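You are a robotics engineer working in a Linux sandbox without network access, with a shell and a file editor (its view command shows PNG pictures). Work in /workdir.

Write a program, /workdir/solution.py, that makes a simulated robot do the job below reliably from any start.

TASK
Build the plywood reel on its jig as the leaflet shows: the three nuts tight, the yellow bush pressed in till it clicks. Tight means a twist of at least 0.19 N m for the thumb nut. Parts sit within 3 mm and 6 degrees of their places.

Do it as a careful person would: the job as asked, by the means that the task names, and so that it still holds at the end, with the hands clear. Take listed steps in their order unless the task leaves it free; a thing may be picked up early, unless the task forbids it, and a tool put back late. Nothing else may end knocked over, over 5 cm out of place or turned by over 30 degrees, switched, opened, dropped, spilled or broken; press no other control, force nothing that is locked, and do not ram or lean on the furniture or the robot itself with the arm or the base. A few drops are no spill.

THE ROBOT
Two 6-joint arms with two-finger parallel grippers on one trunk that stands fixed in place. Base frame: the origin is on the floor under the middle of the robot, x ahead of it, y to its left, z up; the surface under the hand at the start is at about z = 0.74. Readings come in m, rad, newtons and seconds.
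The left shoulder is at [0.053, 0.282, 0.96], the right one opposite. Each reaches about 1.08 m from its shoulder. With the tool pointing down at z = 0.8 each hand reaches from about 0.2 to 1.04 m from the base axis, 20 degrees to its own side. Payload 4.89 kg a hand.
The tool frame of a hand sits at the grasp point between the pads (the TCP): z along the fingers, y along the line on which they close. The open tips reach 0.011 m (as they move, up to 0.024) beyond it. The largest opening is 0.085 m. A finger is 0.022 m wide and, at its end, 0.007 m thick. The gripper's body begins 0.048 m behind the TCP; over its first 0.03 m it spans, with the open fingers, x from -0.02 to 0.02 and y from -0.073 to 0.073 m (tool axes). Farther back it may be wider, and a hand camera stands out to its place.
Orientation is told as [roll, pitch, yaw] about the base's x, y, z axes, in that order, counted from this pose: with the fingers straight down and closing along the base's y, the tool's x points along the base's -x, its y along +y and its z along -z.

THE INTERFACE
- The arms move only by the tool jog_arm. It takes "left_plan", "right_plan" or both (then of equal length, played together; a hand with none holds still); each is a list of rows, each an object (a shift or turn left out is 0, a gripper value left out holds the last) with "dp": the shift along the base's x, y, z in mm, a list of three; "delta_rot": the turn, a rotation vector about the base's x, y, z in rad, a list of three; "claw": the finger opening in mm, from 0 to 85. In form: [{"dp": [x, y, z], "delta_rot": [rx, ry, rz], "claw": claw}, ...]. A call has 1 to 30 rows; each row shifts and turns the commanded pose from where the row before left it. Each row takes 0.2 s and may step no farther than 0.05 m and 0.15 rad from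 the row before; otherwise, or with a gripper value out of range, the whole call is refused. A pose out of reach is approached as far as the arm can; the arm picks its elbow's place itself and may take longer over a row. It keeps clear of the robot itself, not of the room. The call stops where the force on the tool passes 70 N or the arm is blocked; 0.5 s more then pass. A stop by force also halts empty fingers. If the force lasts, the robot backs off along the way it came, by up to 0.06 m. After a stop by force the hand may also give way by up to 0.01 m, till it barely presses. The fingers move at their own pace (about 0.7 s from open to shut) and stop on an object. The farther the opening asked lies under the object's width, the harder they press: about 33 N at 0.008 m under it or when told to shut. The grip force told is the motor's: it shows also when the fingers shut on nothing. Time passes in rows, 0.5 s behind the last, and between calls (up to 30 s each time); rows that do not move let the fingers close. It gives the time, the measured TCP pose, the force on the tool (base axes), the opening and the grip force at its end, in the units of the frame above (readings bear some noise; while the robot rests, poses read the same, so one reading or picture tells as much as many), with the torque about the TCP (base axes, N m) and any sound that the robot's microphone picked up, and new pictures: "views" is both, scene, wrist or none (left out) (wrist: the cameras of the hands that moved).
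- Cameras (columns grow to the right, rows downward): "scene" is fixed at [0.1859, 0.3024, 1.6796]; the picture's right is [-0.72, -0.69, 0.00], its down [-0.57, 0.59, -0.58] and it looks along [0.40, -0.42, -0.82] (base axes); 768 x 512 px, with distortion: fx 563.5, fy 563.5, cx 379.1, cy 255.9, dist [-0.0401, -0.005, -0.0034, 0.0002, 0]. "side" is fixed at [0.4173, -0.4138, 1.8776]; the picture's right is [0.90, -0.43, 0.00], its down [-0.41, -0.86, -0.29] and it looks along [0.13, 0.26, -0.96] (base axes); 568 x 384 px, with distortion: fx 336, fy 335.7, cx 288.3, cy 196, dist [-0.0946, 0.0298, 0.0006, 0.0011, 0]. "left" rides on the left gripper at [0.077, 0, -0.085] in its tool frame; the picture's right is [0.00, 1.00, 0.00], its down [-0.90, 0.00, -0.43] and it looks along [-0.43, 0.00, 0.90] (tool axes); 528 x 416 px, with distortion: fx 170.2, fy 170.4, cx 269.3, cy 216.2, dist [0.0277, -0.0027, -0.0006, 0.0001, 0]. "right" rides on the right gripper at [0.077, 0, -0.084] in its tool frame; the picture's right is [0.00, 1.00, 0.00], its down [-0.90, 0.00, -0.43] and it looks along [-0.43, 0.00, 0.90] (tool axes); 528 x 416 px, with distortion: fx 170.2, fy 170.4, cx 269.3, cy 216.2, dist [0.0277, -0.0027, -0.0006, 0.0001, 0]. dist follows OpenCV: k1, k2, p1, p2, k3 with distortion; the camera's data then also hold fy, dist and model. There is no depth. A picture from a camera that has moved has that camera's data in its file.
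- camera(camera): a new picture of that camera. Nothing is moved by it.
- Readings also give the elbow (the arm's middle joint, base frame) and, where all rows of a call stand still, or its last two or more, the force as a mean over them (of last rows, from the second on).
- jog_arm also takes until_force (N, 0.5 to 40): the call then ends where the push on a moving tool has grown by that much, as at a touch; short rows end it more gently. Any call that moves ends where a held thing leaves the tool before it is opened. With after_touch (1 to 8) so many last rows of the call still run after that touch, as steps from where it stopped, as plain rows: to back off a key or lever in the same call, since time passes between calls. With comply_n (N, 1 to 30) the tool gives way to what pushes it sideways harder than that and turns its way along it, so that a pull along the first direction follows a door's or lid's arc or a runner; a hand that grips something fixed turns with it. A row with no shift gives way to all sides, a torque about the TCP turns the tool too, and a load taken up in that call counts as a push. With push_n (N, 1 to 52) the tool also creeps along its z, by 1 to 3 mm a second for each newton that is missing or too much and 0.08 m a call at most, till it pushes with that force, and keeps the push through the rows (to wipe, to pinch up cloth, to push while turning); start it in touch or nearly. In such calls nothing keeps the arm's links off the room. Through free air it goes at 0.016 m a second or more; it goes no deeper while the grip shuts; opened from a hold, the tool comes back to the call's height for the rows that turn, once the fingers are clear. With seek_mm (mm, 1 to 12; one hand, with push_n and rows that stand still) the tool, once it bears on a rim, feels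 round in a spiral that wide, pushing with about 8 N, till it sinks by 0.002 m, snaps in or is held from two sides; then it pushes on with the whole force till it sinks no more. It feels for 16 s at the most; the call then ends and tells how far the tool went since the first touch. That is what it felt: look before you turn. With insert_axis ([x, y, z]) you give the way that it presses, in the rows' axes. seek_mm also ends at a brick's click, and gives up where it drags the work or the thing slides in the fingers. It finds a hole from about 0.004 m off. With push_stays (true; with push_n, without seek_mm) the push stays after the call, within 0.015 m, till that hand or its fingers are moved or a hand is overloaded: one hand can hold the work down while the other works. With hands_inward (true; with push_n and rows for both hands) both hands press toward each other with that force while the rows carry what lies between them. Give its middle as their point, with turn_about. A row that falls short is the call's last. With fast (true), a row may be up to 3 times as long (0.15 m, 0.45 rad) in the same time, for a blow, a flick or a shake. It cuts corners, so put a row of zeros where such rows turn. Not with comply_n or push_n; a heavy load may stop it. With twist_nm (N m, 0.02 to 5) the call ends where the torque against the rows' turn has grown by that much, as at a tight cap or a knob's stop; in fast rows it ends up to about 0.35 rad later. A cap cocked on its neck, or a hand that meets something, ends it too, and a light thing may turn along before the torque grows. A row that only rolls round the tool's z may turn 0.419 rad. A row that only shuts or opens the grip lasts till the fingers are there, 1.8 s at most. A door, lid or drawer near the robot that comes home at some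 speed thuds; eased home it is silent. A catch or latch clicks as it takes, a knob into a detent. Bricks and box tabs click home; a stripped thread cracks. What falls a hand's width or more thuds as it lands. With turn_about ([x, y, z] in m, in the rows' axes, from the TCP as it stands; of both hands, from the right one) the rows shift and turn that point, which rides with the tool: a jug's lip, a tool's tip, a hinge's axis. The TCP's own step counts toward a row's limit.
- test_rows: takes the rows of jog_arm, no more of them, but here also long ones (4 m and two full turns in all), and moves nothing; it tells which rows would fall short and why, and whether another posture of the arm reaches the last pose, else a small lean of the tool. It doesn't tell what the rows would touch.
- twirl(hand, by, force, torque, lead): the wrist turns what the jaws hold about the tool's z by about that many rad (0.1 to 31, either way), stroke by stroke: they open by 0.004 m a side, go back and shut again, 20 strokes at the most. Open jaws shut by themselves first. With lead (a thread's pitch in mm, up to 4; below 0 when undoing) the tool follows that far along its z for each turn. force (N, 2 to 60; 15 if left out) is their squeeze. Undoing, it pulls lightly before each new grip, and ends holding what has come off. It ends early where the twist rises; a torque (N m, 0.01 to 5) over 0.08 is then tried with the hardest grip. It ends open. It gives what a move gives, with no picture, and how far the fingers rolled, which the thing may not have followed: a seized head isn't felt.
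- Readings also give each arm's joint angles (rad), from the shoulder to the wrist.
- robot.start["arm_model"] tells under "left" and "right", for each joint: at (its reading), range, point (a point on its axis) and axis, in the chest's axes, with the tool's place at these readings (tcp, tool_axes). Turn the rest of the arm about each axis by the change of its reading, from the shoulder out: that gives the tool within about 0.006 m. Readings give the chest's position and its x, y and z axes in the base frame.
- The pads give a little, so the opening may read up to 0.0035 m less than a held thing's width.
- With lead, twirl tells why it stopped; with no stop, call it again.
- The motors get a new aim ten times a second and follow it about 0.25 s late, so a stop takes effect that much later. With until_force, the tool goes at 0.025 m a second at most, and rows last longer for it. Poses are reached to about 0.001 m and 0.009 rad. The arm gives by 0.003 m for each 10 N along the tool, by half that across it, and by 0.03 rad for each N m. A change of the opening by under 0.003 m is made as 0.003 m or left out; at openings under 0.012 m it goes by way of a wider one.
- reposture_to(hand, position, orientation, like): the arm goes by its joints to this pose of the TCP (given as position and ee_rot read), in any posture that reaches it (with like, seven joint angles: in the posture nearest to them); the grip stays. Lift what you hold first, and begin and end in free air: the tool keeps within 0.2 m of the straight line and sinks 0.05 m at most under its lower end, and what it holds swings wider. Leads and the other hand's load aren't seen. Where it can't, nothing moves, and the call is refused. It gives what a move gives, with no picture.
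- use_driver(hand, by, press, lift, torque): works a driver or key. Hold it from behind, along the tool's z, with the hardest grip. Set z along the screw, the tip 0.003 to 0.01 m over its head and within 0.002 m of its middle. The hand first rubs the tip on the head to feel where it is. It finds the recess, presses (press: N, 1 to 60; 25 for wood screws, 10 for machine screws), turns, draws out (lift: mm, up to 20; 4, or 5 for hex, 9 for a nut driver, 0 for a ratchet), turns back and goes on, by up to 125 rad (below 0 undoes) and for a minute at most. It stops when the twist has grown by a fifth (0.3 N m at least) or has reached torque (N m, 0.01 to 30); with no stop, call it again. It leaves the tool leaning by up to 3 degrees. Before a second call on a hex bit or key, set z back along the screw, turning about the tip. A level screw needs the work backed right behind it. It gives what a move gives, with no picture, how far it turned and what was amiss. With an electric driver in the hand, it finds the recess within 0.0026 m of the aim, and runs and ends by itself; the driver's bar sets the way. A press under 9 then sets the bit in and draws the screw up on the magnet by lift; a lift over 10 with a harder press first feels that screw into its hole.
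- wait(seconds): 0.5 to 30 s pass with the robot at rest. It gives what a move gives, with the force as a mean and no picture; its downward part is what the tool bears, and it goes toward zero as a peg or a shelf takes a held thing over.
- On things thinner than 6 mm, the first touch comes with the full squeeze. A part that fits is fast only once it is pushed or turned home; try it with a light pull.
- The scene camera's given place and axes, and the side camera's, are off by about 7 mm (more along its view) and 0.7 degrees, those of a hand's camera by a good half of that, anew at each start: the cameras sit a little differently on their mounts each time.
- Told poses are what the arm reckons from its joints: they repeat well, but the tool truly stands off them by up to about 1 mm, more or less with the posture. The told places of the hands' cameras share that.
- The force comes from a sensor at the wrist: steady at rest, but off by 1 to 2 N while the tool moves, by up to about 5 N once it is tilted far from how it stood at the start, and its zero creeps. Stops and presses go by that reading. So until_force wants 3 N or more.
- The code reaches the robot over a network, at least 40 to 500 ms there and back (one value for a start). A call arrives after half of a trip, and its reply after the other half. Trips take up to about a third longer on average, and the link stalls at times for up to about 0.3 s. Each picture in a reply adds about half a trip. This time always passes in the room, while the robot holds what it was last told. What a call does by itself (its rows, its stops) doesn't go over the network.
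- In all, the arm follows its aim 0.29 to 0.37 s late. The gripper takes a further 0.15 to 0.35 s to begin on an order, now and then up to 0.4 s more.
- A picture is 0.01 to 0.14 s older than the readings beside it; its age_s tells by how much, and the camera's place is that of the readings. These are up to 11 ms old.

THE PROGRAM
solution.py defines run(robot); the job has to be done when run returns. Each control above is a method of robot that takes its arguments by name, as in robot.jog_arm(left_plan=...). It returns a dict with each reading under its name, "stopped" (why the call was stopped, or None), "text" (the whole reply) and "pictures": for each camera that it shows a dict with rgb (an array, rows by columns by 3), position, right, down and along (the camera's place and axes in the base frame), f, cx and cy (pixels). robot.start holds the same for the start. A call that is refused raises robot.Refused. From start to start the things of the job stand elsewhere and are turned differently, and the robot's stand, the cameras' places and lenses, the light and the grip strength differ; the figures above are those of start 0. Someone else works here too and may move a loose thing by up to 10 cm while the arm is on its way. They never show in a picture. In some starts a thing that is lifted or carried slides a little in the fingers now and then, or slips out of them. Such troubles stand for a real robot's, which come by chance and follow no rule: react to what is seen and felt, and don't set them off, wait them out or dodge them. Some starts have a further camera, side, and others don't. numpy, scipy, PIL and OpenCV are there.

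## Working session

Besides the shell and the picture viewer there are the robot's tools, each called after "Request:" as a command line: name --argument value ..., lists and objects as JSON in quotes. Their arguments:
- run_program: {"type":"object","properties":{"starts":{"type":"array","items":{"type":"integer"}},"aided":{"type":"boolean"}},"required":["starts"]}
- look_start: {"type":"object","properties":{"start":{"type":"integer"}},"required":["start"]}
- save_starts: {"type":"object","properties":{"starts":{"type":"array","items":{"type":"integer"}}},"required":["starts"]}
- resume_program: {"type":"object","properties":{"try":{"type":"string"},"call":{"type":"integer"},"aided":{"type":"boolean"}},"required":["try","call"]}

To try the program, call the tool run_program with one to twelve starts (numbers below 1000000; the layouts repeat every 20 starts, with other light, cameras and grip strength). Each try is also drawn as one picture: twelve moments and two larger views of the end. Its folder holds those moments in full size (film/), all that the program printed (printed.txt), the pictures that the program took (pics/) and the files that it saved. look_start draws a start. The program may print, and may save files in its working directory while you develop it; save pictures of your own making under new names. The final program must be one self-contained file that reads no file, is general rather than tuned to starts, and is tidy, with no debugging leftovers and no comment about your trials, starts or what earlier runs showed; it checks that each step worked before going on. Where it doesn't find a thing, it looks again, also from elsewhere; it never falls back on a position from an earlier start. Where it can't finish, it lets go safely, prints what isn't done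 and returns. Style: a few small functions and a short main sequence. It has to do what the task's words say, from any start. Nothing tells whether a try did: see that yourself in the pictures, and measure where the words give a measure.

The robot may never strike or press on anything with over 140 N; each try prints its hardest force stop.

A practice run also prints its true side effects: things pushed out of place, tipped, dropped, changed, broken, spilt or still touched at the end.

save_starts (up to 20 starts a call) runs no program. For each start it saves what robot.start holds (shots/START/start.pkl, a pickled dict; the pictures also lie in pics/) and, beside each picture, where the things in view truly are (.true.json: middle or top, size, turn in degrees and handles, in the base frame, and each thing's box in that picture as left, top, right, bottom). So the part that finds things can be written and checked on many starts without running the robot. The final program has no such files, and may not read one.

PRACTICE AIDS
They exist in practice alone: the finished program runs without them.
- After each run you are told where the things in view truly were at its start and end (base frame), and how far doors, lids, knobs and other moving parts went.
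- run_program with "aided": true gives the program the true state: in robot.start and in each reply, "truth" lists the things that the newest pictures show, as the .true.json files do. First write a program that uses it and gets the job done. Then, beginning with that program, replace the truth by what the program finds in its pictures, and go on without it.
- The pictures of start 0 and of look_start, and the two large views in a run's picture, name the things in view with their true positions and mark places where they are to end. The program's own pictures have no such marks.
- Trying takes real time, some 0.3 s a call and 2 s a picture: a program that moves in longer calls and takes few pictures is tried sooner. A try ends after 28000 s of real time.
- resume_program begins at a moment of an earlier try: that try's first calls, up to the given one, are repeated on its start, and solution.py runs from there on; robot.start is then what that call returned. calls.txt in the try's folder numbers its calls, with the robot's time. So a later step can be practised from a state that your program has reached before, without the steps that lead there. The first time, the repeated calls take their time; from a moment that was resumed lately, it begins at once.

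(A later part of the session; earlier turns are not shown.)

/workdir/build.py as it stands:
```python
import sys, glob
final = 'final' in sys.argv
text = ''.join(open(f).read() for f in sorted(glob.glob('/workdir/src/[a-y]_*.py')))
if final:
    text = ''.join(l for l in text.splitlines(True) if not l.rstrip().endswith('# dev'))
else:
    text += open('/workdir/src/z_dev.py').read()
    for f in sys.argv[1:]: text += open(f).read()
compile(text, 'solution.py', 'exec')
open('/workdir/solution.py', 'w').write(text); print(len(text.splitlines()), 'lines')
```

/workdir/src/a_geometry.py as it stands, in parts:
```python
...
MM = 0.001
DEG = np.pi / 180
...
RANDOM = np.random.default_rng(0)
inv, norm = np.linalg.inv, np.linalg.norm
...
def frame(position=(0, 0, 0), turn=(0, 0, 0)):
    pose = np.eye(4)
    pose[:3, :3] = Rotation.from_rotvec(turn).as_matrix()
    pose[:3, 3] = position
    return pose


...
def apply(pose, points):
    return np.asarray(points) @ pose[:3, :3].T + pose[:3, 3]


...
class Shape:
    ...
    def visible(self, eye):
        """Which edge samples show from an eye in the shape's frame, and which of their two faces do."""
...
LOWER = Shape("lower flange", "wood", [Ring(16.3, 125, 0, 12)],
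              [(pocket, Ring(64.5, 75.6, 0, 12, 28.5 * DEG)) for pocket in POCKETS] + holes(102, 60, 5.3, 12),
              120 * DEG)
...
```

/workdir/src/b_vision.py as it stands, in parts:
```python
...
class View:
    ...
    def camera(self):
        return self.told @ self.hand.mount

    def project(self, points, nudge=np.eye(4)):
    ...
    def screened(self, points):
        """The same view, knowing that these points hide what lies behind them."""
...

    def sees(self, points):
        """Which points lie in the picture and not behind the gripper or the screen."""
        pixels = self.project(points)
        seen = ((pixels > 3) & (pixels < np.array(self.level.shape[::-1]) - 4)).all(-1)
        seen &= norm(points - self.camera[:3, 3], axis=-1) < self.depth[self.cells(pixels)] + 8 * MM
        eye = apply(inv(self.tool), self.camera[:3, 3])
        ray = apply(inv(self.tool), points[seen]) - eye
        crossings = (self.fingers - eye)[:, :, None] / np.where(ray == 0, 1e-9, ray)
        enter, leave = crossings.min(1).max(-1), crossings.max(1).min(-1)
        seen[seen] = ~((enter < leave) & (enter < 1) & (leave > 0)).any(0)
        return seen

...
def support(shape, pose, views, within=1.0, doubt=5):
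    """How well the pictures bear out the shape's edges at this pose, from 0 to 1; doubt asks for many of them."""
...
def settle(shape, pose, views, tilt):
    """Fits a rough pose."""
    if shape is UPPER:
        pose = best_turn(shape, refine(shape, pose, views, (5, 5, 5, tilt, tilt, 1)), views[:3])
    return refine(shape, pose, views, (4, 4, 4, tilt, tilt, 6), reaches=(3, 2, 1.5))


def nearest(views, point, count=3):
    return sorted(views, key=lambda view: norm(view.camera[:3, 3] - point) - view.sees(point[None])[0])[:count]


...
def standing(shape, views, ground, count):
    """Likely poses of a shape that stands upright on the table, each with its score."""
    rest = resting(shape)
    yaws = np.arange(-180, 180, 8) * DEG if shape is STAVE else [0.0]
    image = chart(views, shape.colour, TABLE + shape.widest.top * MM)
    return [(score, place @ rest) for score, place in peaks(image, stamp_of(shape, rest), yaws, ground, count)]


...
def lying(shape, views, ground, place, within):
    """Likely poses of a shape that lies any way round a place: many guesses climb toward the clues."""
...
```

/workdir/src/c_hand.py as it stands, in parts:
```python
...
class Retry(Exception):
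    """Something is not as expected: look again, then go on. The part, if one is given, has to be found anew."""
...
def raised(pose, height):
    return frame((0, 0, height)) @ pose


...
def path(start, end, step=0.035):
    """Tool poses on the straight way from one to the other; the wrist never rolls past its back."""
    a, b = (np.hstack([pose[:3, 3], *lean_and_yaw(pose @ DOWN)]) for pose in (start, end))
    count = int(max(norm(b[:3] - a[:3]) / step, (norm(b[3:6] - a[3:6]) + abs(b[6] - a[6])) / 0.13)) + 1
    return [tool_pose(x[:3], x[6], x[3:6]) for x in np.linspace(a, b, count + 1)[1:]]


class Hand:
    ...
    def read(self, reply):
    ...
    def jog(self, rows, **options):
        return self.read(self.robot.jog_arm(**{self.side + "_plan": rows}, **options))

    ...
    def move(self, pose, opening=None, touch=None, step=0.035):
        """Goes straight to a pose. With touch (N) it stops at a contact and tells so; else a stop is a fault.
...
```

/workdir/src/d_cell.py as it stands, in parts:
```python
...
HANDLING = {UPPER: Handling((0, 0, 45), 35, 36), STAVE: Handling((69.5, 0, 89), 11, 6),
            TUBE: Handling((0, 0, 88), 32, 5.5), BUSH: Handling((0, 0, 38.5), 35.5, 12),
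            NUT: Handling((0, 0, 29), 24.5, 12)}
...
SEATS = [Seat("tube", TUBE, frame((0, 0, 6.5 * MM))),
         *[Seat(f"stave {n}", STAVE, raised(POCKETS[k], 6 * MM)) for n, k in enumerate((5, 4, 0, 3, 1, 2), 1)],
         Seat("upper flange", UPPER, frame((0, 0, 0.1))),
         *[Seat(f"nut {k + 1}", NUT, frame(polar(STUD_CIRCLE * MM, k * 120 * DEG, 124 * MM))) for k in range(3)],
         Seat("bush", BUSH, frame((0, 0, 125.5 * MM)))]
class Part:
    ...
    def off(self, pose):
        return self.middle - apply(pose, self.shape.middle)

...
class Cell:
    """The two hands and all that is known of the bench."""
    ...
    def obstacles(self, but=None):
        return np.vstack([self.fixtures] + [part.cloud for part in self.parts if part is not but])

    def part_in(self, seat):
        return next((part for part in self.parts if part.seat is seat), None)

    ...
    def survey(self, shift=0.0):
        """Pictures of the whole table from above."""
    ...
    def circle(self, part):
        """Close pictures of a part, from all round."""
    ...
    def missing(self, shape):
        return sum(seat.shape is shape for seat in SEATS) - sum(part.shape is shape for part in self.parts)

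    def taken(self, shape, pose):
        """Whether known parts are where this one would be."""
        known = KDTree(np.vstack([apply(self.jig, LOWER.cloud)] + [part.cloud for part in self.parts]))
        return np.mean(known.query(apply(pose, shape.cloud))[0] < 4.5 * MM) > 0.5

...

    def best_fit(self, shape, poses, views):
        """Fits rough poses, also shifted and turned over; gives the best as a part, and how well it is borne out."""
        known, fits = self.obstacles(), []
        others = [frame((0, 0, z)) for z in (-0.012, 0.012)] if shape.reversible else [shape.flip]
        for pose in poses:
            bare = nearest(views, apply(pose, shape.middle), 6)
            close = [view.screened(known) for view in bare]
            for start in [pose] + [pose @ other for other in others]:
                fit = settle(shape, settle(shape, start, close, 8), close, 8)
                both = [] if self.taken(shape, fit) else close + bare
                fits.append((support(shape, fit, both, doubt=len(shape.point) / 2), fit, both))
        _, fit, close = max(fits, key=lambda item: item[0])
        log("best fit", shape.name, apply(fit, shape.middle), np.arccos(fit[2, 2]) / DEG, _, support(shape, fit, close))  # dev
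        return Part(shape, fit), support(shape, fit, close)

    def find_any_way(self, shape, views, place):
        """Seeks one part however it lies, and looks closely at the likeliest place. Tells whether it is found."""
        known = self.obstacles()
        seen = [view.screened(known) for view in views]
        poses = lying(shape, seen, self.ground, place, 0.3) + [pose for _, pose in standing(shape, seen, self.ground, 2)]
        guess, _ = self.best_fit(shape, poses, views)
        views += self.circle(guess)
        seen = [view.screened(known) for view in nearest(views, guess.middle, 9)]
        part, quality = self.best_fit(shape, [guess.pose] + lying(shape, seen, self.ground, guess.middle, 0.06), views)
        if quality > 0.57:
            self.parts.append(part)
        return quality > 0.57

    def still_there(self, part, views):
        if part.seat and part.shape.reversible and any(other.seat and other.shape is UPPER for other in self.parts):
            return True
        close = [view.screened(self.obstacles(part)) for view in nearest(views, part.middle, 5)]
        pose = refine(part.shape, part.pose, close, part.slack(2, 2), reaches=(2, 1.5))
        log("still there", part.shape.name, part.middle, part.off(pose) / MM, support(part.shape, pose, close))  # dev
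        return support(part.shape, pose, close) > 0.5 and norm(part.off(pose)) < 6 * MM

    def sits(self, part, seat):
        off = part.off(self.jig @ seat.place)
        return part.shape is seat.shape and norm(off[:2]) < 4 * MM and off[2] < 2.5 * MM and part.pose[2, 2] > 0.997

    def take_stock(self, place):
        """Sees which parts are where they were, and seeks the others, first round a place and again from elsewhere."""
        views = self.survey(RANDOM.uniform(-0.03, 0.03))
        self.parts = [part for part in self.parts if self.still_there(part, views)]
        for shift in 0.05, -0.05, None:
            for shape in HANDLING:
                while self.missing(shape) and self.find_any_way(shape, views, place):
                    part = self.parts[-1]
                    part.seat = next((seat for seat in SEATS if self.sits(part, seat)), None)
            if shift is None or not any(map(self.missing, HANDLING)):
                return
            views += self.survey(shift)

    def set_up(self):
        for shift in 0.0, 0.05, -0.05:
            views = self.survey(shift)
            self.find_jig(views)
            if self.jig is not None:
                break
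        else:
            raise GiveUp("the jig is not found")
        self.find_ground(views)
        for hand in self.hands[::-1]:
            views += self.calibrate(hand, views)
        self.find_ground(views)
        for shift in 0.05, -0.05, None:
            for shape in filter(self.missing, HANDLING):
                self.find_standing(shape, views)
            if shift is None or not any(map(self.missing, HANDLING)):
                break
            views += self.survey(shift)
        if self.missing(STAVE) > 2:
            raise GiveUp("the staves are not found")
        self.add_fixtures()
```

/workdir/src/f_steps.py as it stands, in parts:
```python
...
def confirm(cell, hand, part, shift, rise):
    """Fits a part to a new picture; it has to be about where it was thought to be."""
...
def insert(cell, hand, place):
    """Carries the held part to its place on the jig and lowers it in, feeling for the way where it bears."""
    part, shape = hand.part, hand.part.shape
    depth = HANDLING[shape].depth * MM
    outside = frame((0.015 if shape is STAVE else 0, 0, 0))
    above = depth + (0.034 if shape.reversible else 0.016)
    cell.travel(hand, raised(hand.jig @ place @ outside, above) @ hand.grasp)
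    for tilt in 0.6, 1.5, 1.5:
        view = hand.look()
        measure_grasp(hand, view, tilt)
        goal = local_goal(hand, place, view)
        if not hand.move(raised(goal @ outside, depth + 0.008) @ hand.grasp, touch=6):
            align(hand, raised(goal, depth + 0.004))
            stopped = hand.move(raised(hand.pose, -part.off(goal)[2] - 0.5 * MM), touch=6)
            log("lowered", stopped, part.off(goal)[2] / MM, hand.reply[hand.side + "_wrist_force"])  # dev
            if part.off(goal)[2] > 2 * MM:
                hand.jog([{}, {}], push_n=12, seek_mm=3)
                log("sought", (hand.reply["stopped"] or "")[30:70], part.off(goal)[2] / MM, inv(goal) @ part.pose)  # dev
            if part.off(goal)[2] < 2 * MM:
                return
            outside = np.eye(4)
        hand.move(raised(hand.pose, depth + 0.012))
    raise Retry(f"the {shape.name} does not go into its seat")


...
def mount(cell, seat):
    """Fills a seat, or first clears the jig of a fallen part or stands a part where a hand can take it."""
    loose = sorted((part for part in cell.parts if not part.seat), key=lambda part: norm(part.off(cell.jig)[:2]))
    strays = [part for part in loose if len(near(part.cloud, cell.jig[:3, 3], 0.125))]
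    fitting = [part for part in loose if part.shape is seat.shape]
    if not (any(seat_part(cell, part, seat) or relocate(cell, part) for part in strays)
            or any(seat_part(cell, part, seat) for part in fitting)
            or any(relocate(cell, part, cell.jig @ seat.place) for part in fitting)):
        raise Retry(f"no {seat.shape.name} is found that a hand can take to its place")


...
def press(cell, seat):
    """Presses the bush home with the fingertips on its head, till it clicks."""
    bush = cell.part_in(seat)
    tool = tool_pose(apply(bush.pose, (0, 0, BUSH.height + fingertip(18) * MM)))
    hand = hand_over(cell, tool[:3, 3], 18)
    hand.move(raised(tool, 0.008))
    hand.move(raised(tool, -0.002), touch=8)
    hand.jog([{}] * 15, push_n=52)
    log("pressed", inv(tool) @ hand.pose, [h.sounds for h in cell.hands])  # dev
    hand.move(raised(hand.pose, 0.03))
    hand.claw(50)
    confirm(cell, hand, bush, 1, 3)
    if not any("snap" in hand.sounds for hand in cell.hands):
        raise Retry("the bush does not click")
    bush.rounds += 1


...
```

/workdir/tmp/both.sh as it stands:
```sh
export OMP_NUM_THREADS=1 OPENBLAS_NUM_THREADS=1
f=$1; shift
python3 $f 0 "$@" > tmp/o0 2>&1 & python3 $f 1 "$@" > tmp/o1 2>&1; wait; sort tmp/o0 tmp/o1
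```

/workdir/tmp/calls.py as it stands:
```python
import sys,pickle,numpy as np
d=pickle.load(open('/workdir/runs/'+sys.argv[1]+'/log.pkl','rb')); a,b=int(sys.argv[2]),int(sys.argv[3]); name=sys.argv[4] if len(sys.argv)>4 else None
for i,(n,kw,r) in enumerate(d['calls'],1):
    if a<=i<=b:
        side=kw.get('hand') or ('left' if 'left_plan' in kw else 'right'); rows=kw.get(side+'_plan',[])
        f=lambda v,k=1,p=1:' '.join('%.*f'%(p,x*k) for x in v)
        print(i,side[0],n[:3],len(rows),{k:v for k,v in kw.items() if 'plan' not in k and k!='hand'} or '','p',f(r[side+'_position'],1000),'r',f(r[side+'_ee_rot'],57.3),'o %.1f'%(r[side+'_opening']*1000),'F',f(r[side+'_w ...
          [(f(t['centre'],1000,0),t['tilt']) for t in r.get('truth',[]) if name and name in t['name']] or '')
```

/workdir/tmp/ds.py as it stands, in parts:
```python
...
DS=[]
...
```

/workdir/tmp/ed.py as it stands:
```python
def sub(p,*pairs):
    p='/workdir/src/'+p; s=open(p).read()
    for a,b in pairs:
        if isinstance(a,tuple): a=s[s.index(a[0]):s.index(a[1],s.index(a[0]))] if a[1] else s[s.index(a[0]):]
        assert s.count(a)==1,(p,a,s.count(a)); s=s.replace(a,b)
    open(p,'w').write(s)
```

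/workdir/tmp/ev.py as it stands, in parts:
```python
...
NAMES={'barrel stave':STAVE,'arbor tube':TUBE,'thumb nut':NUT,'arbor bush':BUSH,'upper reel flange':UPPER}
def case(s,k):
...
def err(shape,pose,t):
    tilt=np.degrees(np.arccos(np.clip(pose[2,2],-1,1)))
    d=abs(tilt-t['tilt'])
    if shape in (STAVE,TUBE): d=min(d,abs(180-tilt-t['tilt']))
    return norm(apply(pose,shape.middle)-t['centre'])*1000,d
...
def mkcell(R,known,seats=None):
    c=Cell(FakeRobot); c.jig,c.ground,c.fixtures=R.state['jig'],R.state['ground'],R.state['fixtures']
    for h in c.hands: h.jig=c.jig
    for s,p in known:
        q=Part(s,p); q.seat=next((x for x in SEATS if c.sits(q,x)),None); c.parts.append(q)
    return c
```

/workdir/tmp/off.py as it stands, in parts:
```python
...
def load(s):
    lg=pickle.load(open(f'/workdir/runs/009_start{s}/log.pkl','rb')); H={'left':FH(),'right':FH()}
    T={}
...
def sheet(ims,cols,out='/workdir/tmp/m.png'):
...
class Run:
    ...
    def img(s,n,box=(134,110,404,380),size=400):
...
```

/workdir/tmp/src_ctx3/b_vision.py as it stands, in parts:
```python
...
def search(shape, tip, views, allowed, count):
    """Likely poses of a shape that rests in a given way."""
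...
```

```bash
cd /workdir && f() { grep -v "still there\|align\|found\|base " runs/017_start$1/log.txt | cut -c1-150 | awk -F'[# ]' -v a=$2 -v b=$3 '$2>=a && $2<=b' | grep -v "confirm.*0\.[789].$\|lowered False\|STEP"; }; f 107 338 400; for n in 427 434 438 439 442; do python3 tmp/calls.py 017_start109 $n $n bush | cut -c1-170; done; cat > tmp/v1.py <<'E'
exec(open('/workdir/tmp/off.py').read())
A,B=Run('017_start109'),Run('017_start107')
sheet([A.img(n) for n in (430,433,438,442)]+[B.img(n) for n in (295,298,344,349)],4)
E
python3 tmp/v1.py
```

```text
#338 t914 best fit stave [0.662 -0.342 0.748] 90.08 0.75 0.88
#338 t914 plan_move stave [0.662 -0.342 0.748] 16 45
#338 t914 pick right stave 8.87 70.70 <619.5 -352.3 759.4|3.1 -29.8 14.0> <605.8 -578.5 833.6|-4.2 59.9 7.3>
#345 t958 gripped stave right 70.10 <1.6 0.4 -1.1|-1.0 -0.1 0.6>
#348 t964 in hand stave <-0.0 -0.1 -0.1|0.1 -0.1 0.1> 0.71 0.71 [-1.5 1.5]
#349 t968 set down True <-0.9 0.4 0.4|-0.2 0.2 -0.2>
#352 t972 pick right stave 5.23 11 <592.0 -580.7 829.3|-0.1 0.1 88.9> <614.3 -115.7 845.0|0.0 0.0 60.0>
#359 t987 gripped stave right 11.20 <-1.1 -1.0 0.5|0.2 -0.0 -0.1>
#363 t998 in hand stave <-0.0 0.4 -0.1|0.0 -0.1 -0.1> 0.68 0.68 [0.0 0.0]
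427 l jog 1 {'views': 'wrist'} p 835.1 135.1 950.7 r 0.2 -0.1 125.7 o 84.8 F -0.5 -0.2 0.5   [('875 183 756', 70)]
434 l jog 2  p 857.4 187.4 771.6 r -0.2 -35.4 -12.7 o 35.7 F 1.6 3.1 -1.7   [('875 183 756', 70)]
438 l jog 1 {'views': 'wrist'} p 596.6 -352.9 811.5 r -1.5 15.5 59.4 o 35.7 F -0.4 -0.1 1.1   [('597 -354 788', 20)]
439 l jog 2 {'until_force': 4} p 598.2 -350.0 778.4 r 0.0 19.5 60.1 o 35.7 F 0.6 0.2 2.9  stopped in row 2 (left hand): the force on th [('597 -352 755', 15)]
442 l jog 1 {'views': 'wrist'} p 603.6 -340.4 811.1 r 0.0 19.5 60.1 o 48.3 F -0.3 0.0 0.9   [('599 -349 752', 0)]
```

View /workdir/tmp/m.png

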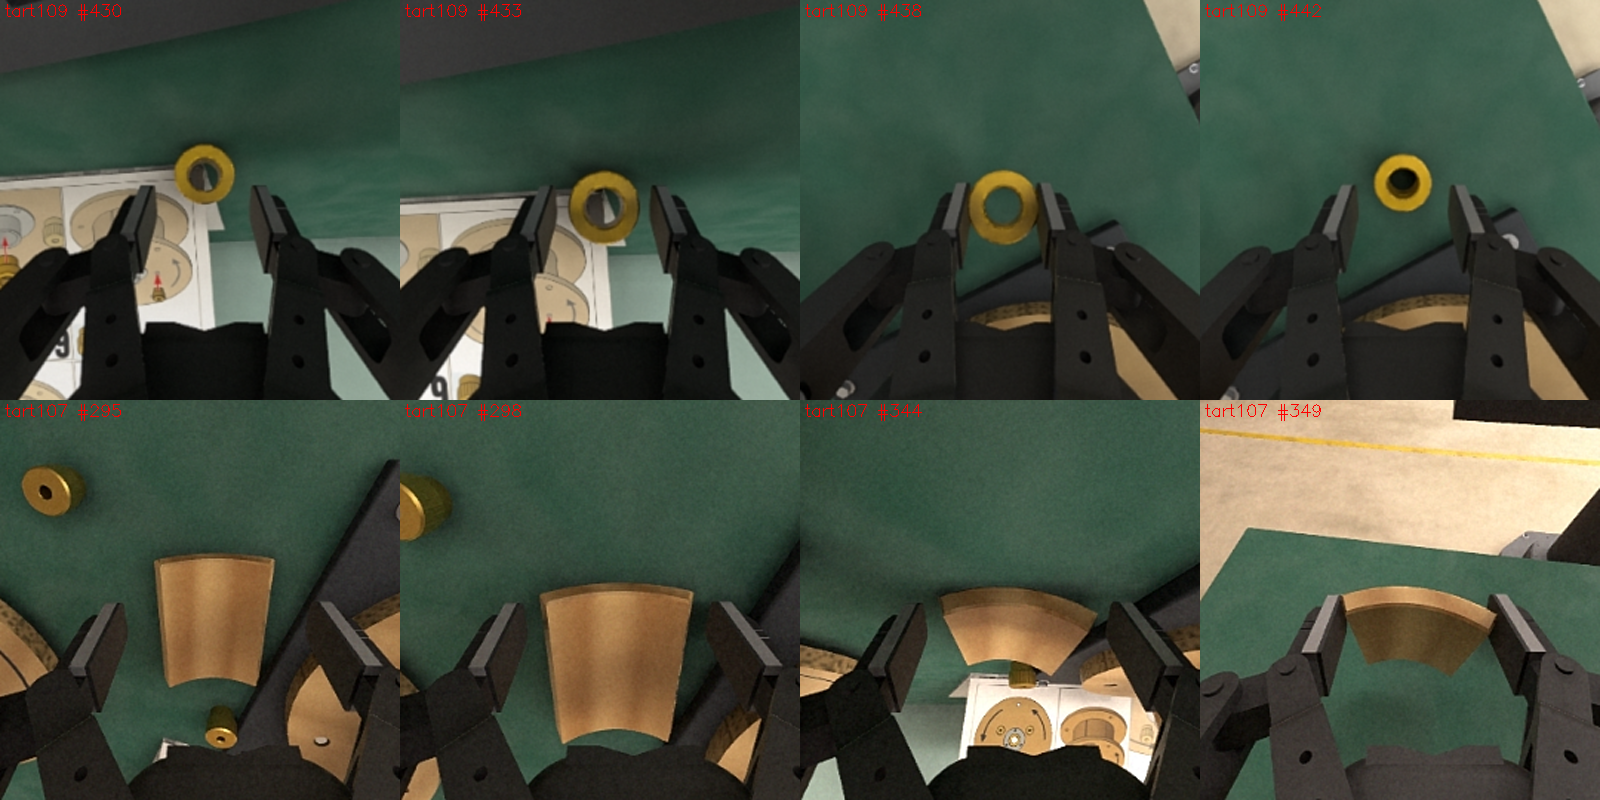

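```bash
cd /workdir && python3 - <<'E'
exec(open('tmp/ed.py').read())
sub('b_vision.py',
 ('''    def sees(self, points):''','''    def without(self, parts):
        """The same view, blind to the edges of these parts."""
        view = copy(self)
        view.depth = self.depth.copy()
        for part in parts:
            shown = part.shape.visible(apply(inv(part.pose), self.camera[:3, 3]))[0]
            ends = part.shape.point[shown, None] + part.shape.along[shown, None] * [[-3 * MM], [3 * MM]]
            cv2.polylines(view.depth, self.project(apply(part.pose, ends)).round().astype(np.int32), False, 0, 2)
        return view

    def sees(self, points):'''),
 ("(4, 4, 4, tilt, tilt, 6)","(4, 4, min(4, 2 * tilt), tilt, tilt, 6)"),
)
sub('d_cell.py',
 (("    def best_fit(","    def still_there("),'''    def best_fit(self, shape, poses, views):
        """Fits rough poses, also shifted, turned over and shaken; gives the best, and how well it is borne out."""
        known, fits = self.obstacles(), []
        others = [frame((0, 0, z)) for z in (-0.012, 0.012)] if shape.reversible else [shape.flip]

        def fit(start, close, bare):
            pose = settle(shape, settle(shape, start, close, 8), close, 8)
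            both = [] if self.taken(shape, pose) else close + bare
            fits.append((support(shape, pose, both, doubt=len(shape.point) / 2), -len(fits), pose, close, bare))

        for pose in poses:
            bare = nearest(views, apply(pose, shape.middle), 6)
            close = [view.screened(known) for view in bare]
            for start in [pose] + [pose @ other for other in others]:
                fit(start, close, bare)
        for shake in RANDOM.normal(size=(16, 3)) * 3 * MM / norm(shape.box[1] - shape.middle):
            _, _, pose, close, bare = max(fits)
            fit(pose @ frame(shape.middle, shake) @ frame(-shape.middle), close, bare)
        merit, _, pose, close, bare = max(fits)
        log("best fit", shape.name, apply(pose, shape.middle), np.arccos(pose[2, 2]) / DEG, merit, support(shape, pose, close + bare))  # dev
        return Part(shape, pose), merit and support(shape, pose, close + bare)

    def seek(self, shape, views, place, within, hunches=()):
        """The likeliest pose of a part, however it lies round a place, and how well it is borne out."""
        known = self.obstacles()
        bare = [view.without([Part(LOWER, self.jig), *self.parts]) for view in views]
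        seen = [view.screened(known) for view in bare]
        hunches = hunches or [pose for _, pose in standing(shape, seen, self.ground, 3)]
        return self.best_fit(shape, lying(shape, seen, self.ground, place, within) + hunches, bare)

    def find_any_way(self, shape, views, place, least):
        """Seeks one part, and looks closely at the likeliest place. Tells whether it is found."""
        guess, _ = self.seek(shape, views, place, 0.3)
        views += self.circle(guess)
        part, quality = self.seek(shape, nearest(views, guess.middle, 9), guess.middle, 0.06, [guess.pose])
        if quality > least:
            part.seat = next((seat for seat in SEATS if self.sits(part, seat)), None)
            self.parts.append(part)
        return quality > least

'''),
 (("        for shift in 0.05, -0.05, None:\n            for shape in HANDLING:","    def set_up("),'''        for least, shift in (0.68, 0.05), (0.62, -0.05), (0.55, None):
            for shape in HANDLING:
                while self.missing(shape) and self.find_any_way(shape, views, place, least):
                    pass
            if shift is None or not any(map(self.missing, HANDLING)):
                return
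            views += self.survey(shift)

'''),
)
sub('f_steps.py',
 ("""that a hand can take to its place")""","""that a hand can take to its place", next(iter(fitting), None))"""),
 (("    hand.jog([{}] * 15, push_n=52)","    bush.rounds += 1"),'''    for force in 18, 29, 38, 45, 52:
        if not cell.heard("snap"):
            hand.jog([{}] * 8, push_n=force)
            log("pressed", force, hand.force, inv(tool) @ hand.pose, [h.sounds for h in cell.hands], hand.reply["stopped"])  # dev
    hand.jog([{"dp": [0, 0, 30]}])
    hand.move(raised(tool, 0.03), 50)
    confirm(cell, hand, bush, 1, 3)
    if not cell.heard("snap"):
        raise Retry("the bush does not click")
'''),
 ("(0.034 if shape.reversible else 0.016)","(0.04 if shape.reversible else 0.018)"),
)
sub('d_cell.py',('''    def part_in(self, seat):''','''    def heard(self, sound):
        return any(sound in hand.sounds for hand in self.hands)

    def part_in(self, seat):'''))
E
cat > tmp/e9.py <<'E'
# replay of the search on real drops (aided runs) and on the run-015 dataset
exec(open('/workdir/tmp/ev.py').read())
import re
L=[]
def log(*a): L.append(a)
def cell_from(st):
    c=Cell(FakeRobot); c.jig,c.ground,c.fixtures=st['jig'],st['ground'],st['fixtures']
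    se={s.name:s for s in SEATS}
    for n,p,seat in st['parts']:
        q=Part(SH[n],p); q.seat=se.get(seat); c.parts.append(q)
    for h in c.hands: h.jig=c.jig
    return c
def truths(R,n,shape): return [t for t in R.calls[n-1][2].get('truth',[]) if NAMES.get(t['name']) is shape]
def show(p,q,T):
    e=min((err(p.shape,p.pose,t) for t in T),default=(999,0)); return 'err %4.0fmm %3.0fdeg q %.2f'%(*e,q)
jobs=[]
for name in sorted(os.listdir('runs')):
    if any(name.startswith(a) for a in sys.argv[2:]) and os.path.exists(f'runs/{name}/log.txt') and name[:3]!='015':
        lines=open(f'runs/{name}/log.txt').read().splitlines(); last=None; fits=[]
        for l in lines:
            n=int(l[1:].split()[0]) if l.startswith('#') else 0
            if 'RETRY' in l or 'STEP inspect' in l: last=n; fits=[]
            m=re.search(r'best fit (\w+( flange)?)',l)
            if m:
                fits.append(n)
                if len(fits)==2: jobs.append((name,last,*fits,SH[m[1]]))
if '015' in sys.argv: jobs+=[(s,k) for s,k,r in DS]
for job in jobs[int(sys.argv[1])::2]:
    t0=time.time()
    if len(job)==2:
        R,views,known,T,r=case(*job); c=mkcell(R,known); shape=SH[r['name']]
        # only the newest drop is unknown: earlier fallen parts are added from the cache
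        F={**pickle.load(open('tmp/fallen0.pkl','rb')),**pickle.load(open('tmp/fallen1.pkl','rb'))}
        T=[t for t in T if NAMES[t['name']] is shape]
        if not T: continue
        g,q=c.seek(shape,views[5:],r['place'],.3); out=show(g,q,T)
        g,q=c.seek(shape,nearest(views,g.middle,9),g.middle,.06,[g.pose]); print('015',job,shape.name,out,'|',show(g,q,T),'%.0fs'%(time.time()-t0),flush=True); continue
    name,a,b,e,shape=job; R=Run(name); d=pickle.load(open(f'runs/{name}/log.pkl','rb')); c=cell_from(d['snaps'][b])
    rep=R.calls[a-1][2]; place=min((np.array(rep[s+'_position']) for s in ('left','right')),key=lambda p:abs(p[2]-.85)+abs(abs(p[1])-.1)*.2)
    T=[t for t in truths(R,b,shape)+truths(R,e,shape) if not any(norm(p.middle-t['centre'])<.008 for p in c.parts)]
    g,q=c.seek(shape,R.views(a+1,b),place,.3); out=show(g,q,T)
    g,q=c.seek(shape,nearest(R.views(a+1,e),g.middle,9),g.middle,.06,[g.pose])
    print(name,a,shape.name,out,'|',show(g,q,T),'%.0fs'%(time.time()-t0),flush=True)
E
timeout 570 sh tmp/both.sh tmp/e9.py 016 017
```

```text
(no output)
```

```bash
cd /workdir; pgrep -af "e9.py" | head; cat tmp/o0 tmp/o1 | cut -c1-150; grep -c "def seek\|def without" src/*.py
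```

```text
016_start61 119 stave err    1mm   1deg q 0.85 | err    1mm   0deg q 0.81 53s
016_start63 171 stave err    0mm   0deg q 0.92 | err    1mm   0deg q 0.89 45s
016_start74 85 stave err    1mm   2deg q 0.81 | err    1mm   1deg q 0.84 55s
017_start101 229 upper flange err    1mm   0deg q 0.88 | err    1mm   0deg q 0.91 190s
017_start103 220 upper flange err    1mm   0deg q 0.87 | err    2mm   0deg q 0.89 190s
016_start63 79 stave err    1mm   0deg q 0.89 | err    1mm   0deg q 0.89 55s
016_start63 231 stave err    1mm   0deg q 0.79 | err    1mm   0deg q 0.79 51s
016_start74 225 stave err    1mm   2deg q 0.83 | err    0mm   2deg q 0.85 52s
017_start101 350 nut err    1mm  73deg q 0.55 | err    1mm  75deg q 0.55 35s
017_start105 108 stave err    1mm   0deg q 0.81 | err    1mm   0deg q 0.89 48s
017_start107 83 stave err    1mm   1deg q 0.83 | err    1mm   1deg q 0.85 52s
017_start107 300 stave err    1mm   0deg q 0.82 | err    1mm   0deg q 0.88 45s
017_start109 388 bush err    7mm  73deg q 0.68 | err    1mm   1deg q 0.86 33s
017_start110 235 upper flange err    1mm   0deg q 0.88 | err    1mm   0deg q 0.93 193s
src/a_geometry.py:0
src/b_vision.py:1
src/c_hand.py:0
src/d_cell.py:1
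src/e_plans.py:0
src/f_steps.py:0
src/z_dev.py:0
```

```bash
cd /workdir && python3 build.py; (nohup sh tmp/both.sh tmp/e9.py 015 > tmp/o015 2>&1 &) ; sleep 1; echo started
```

```text
1436 lines
started
```

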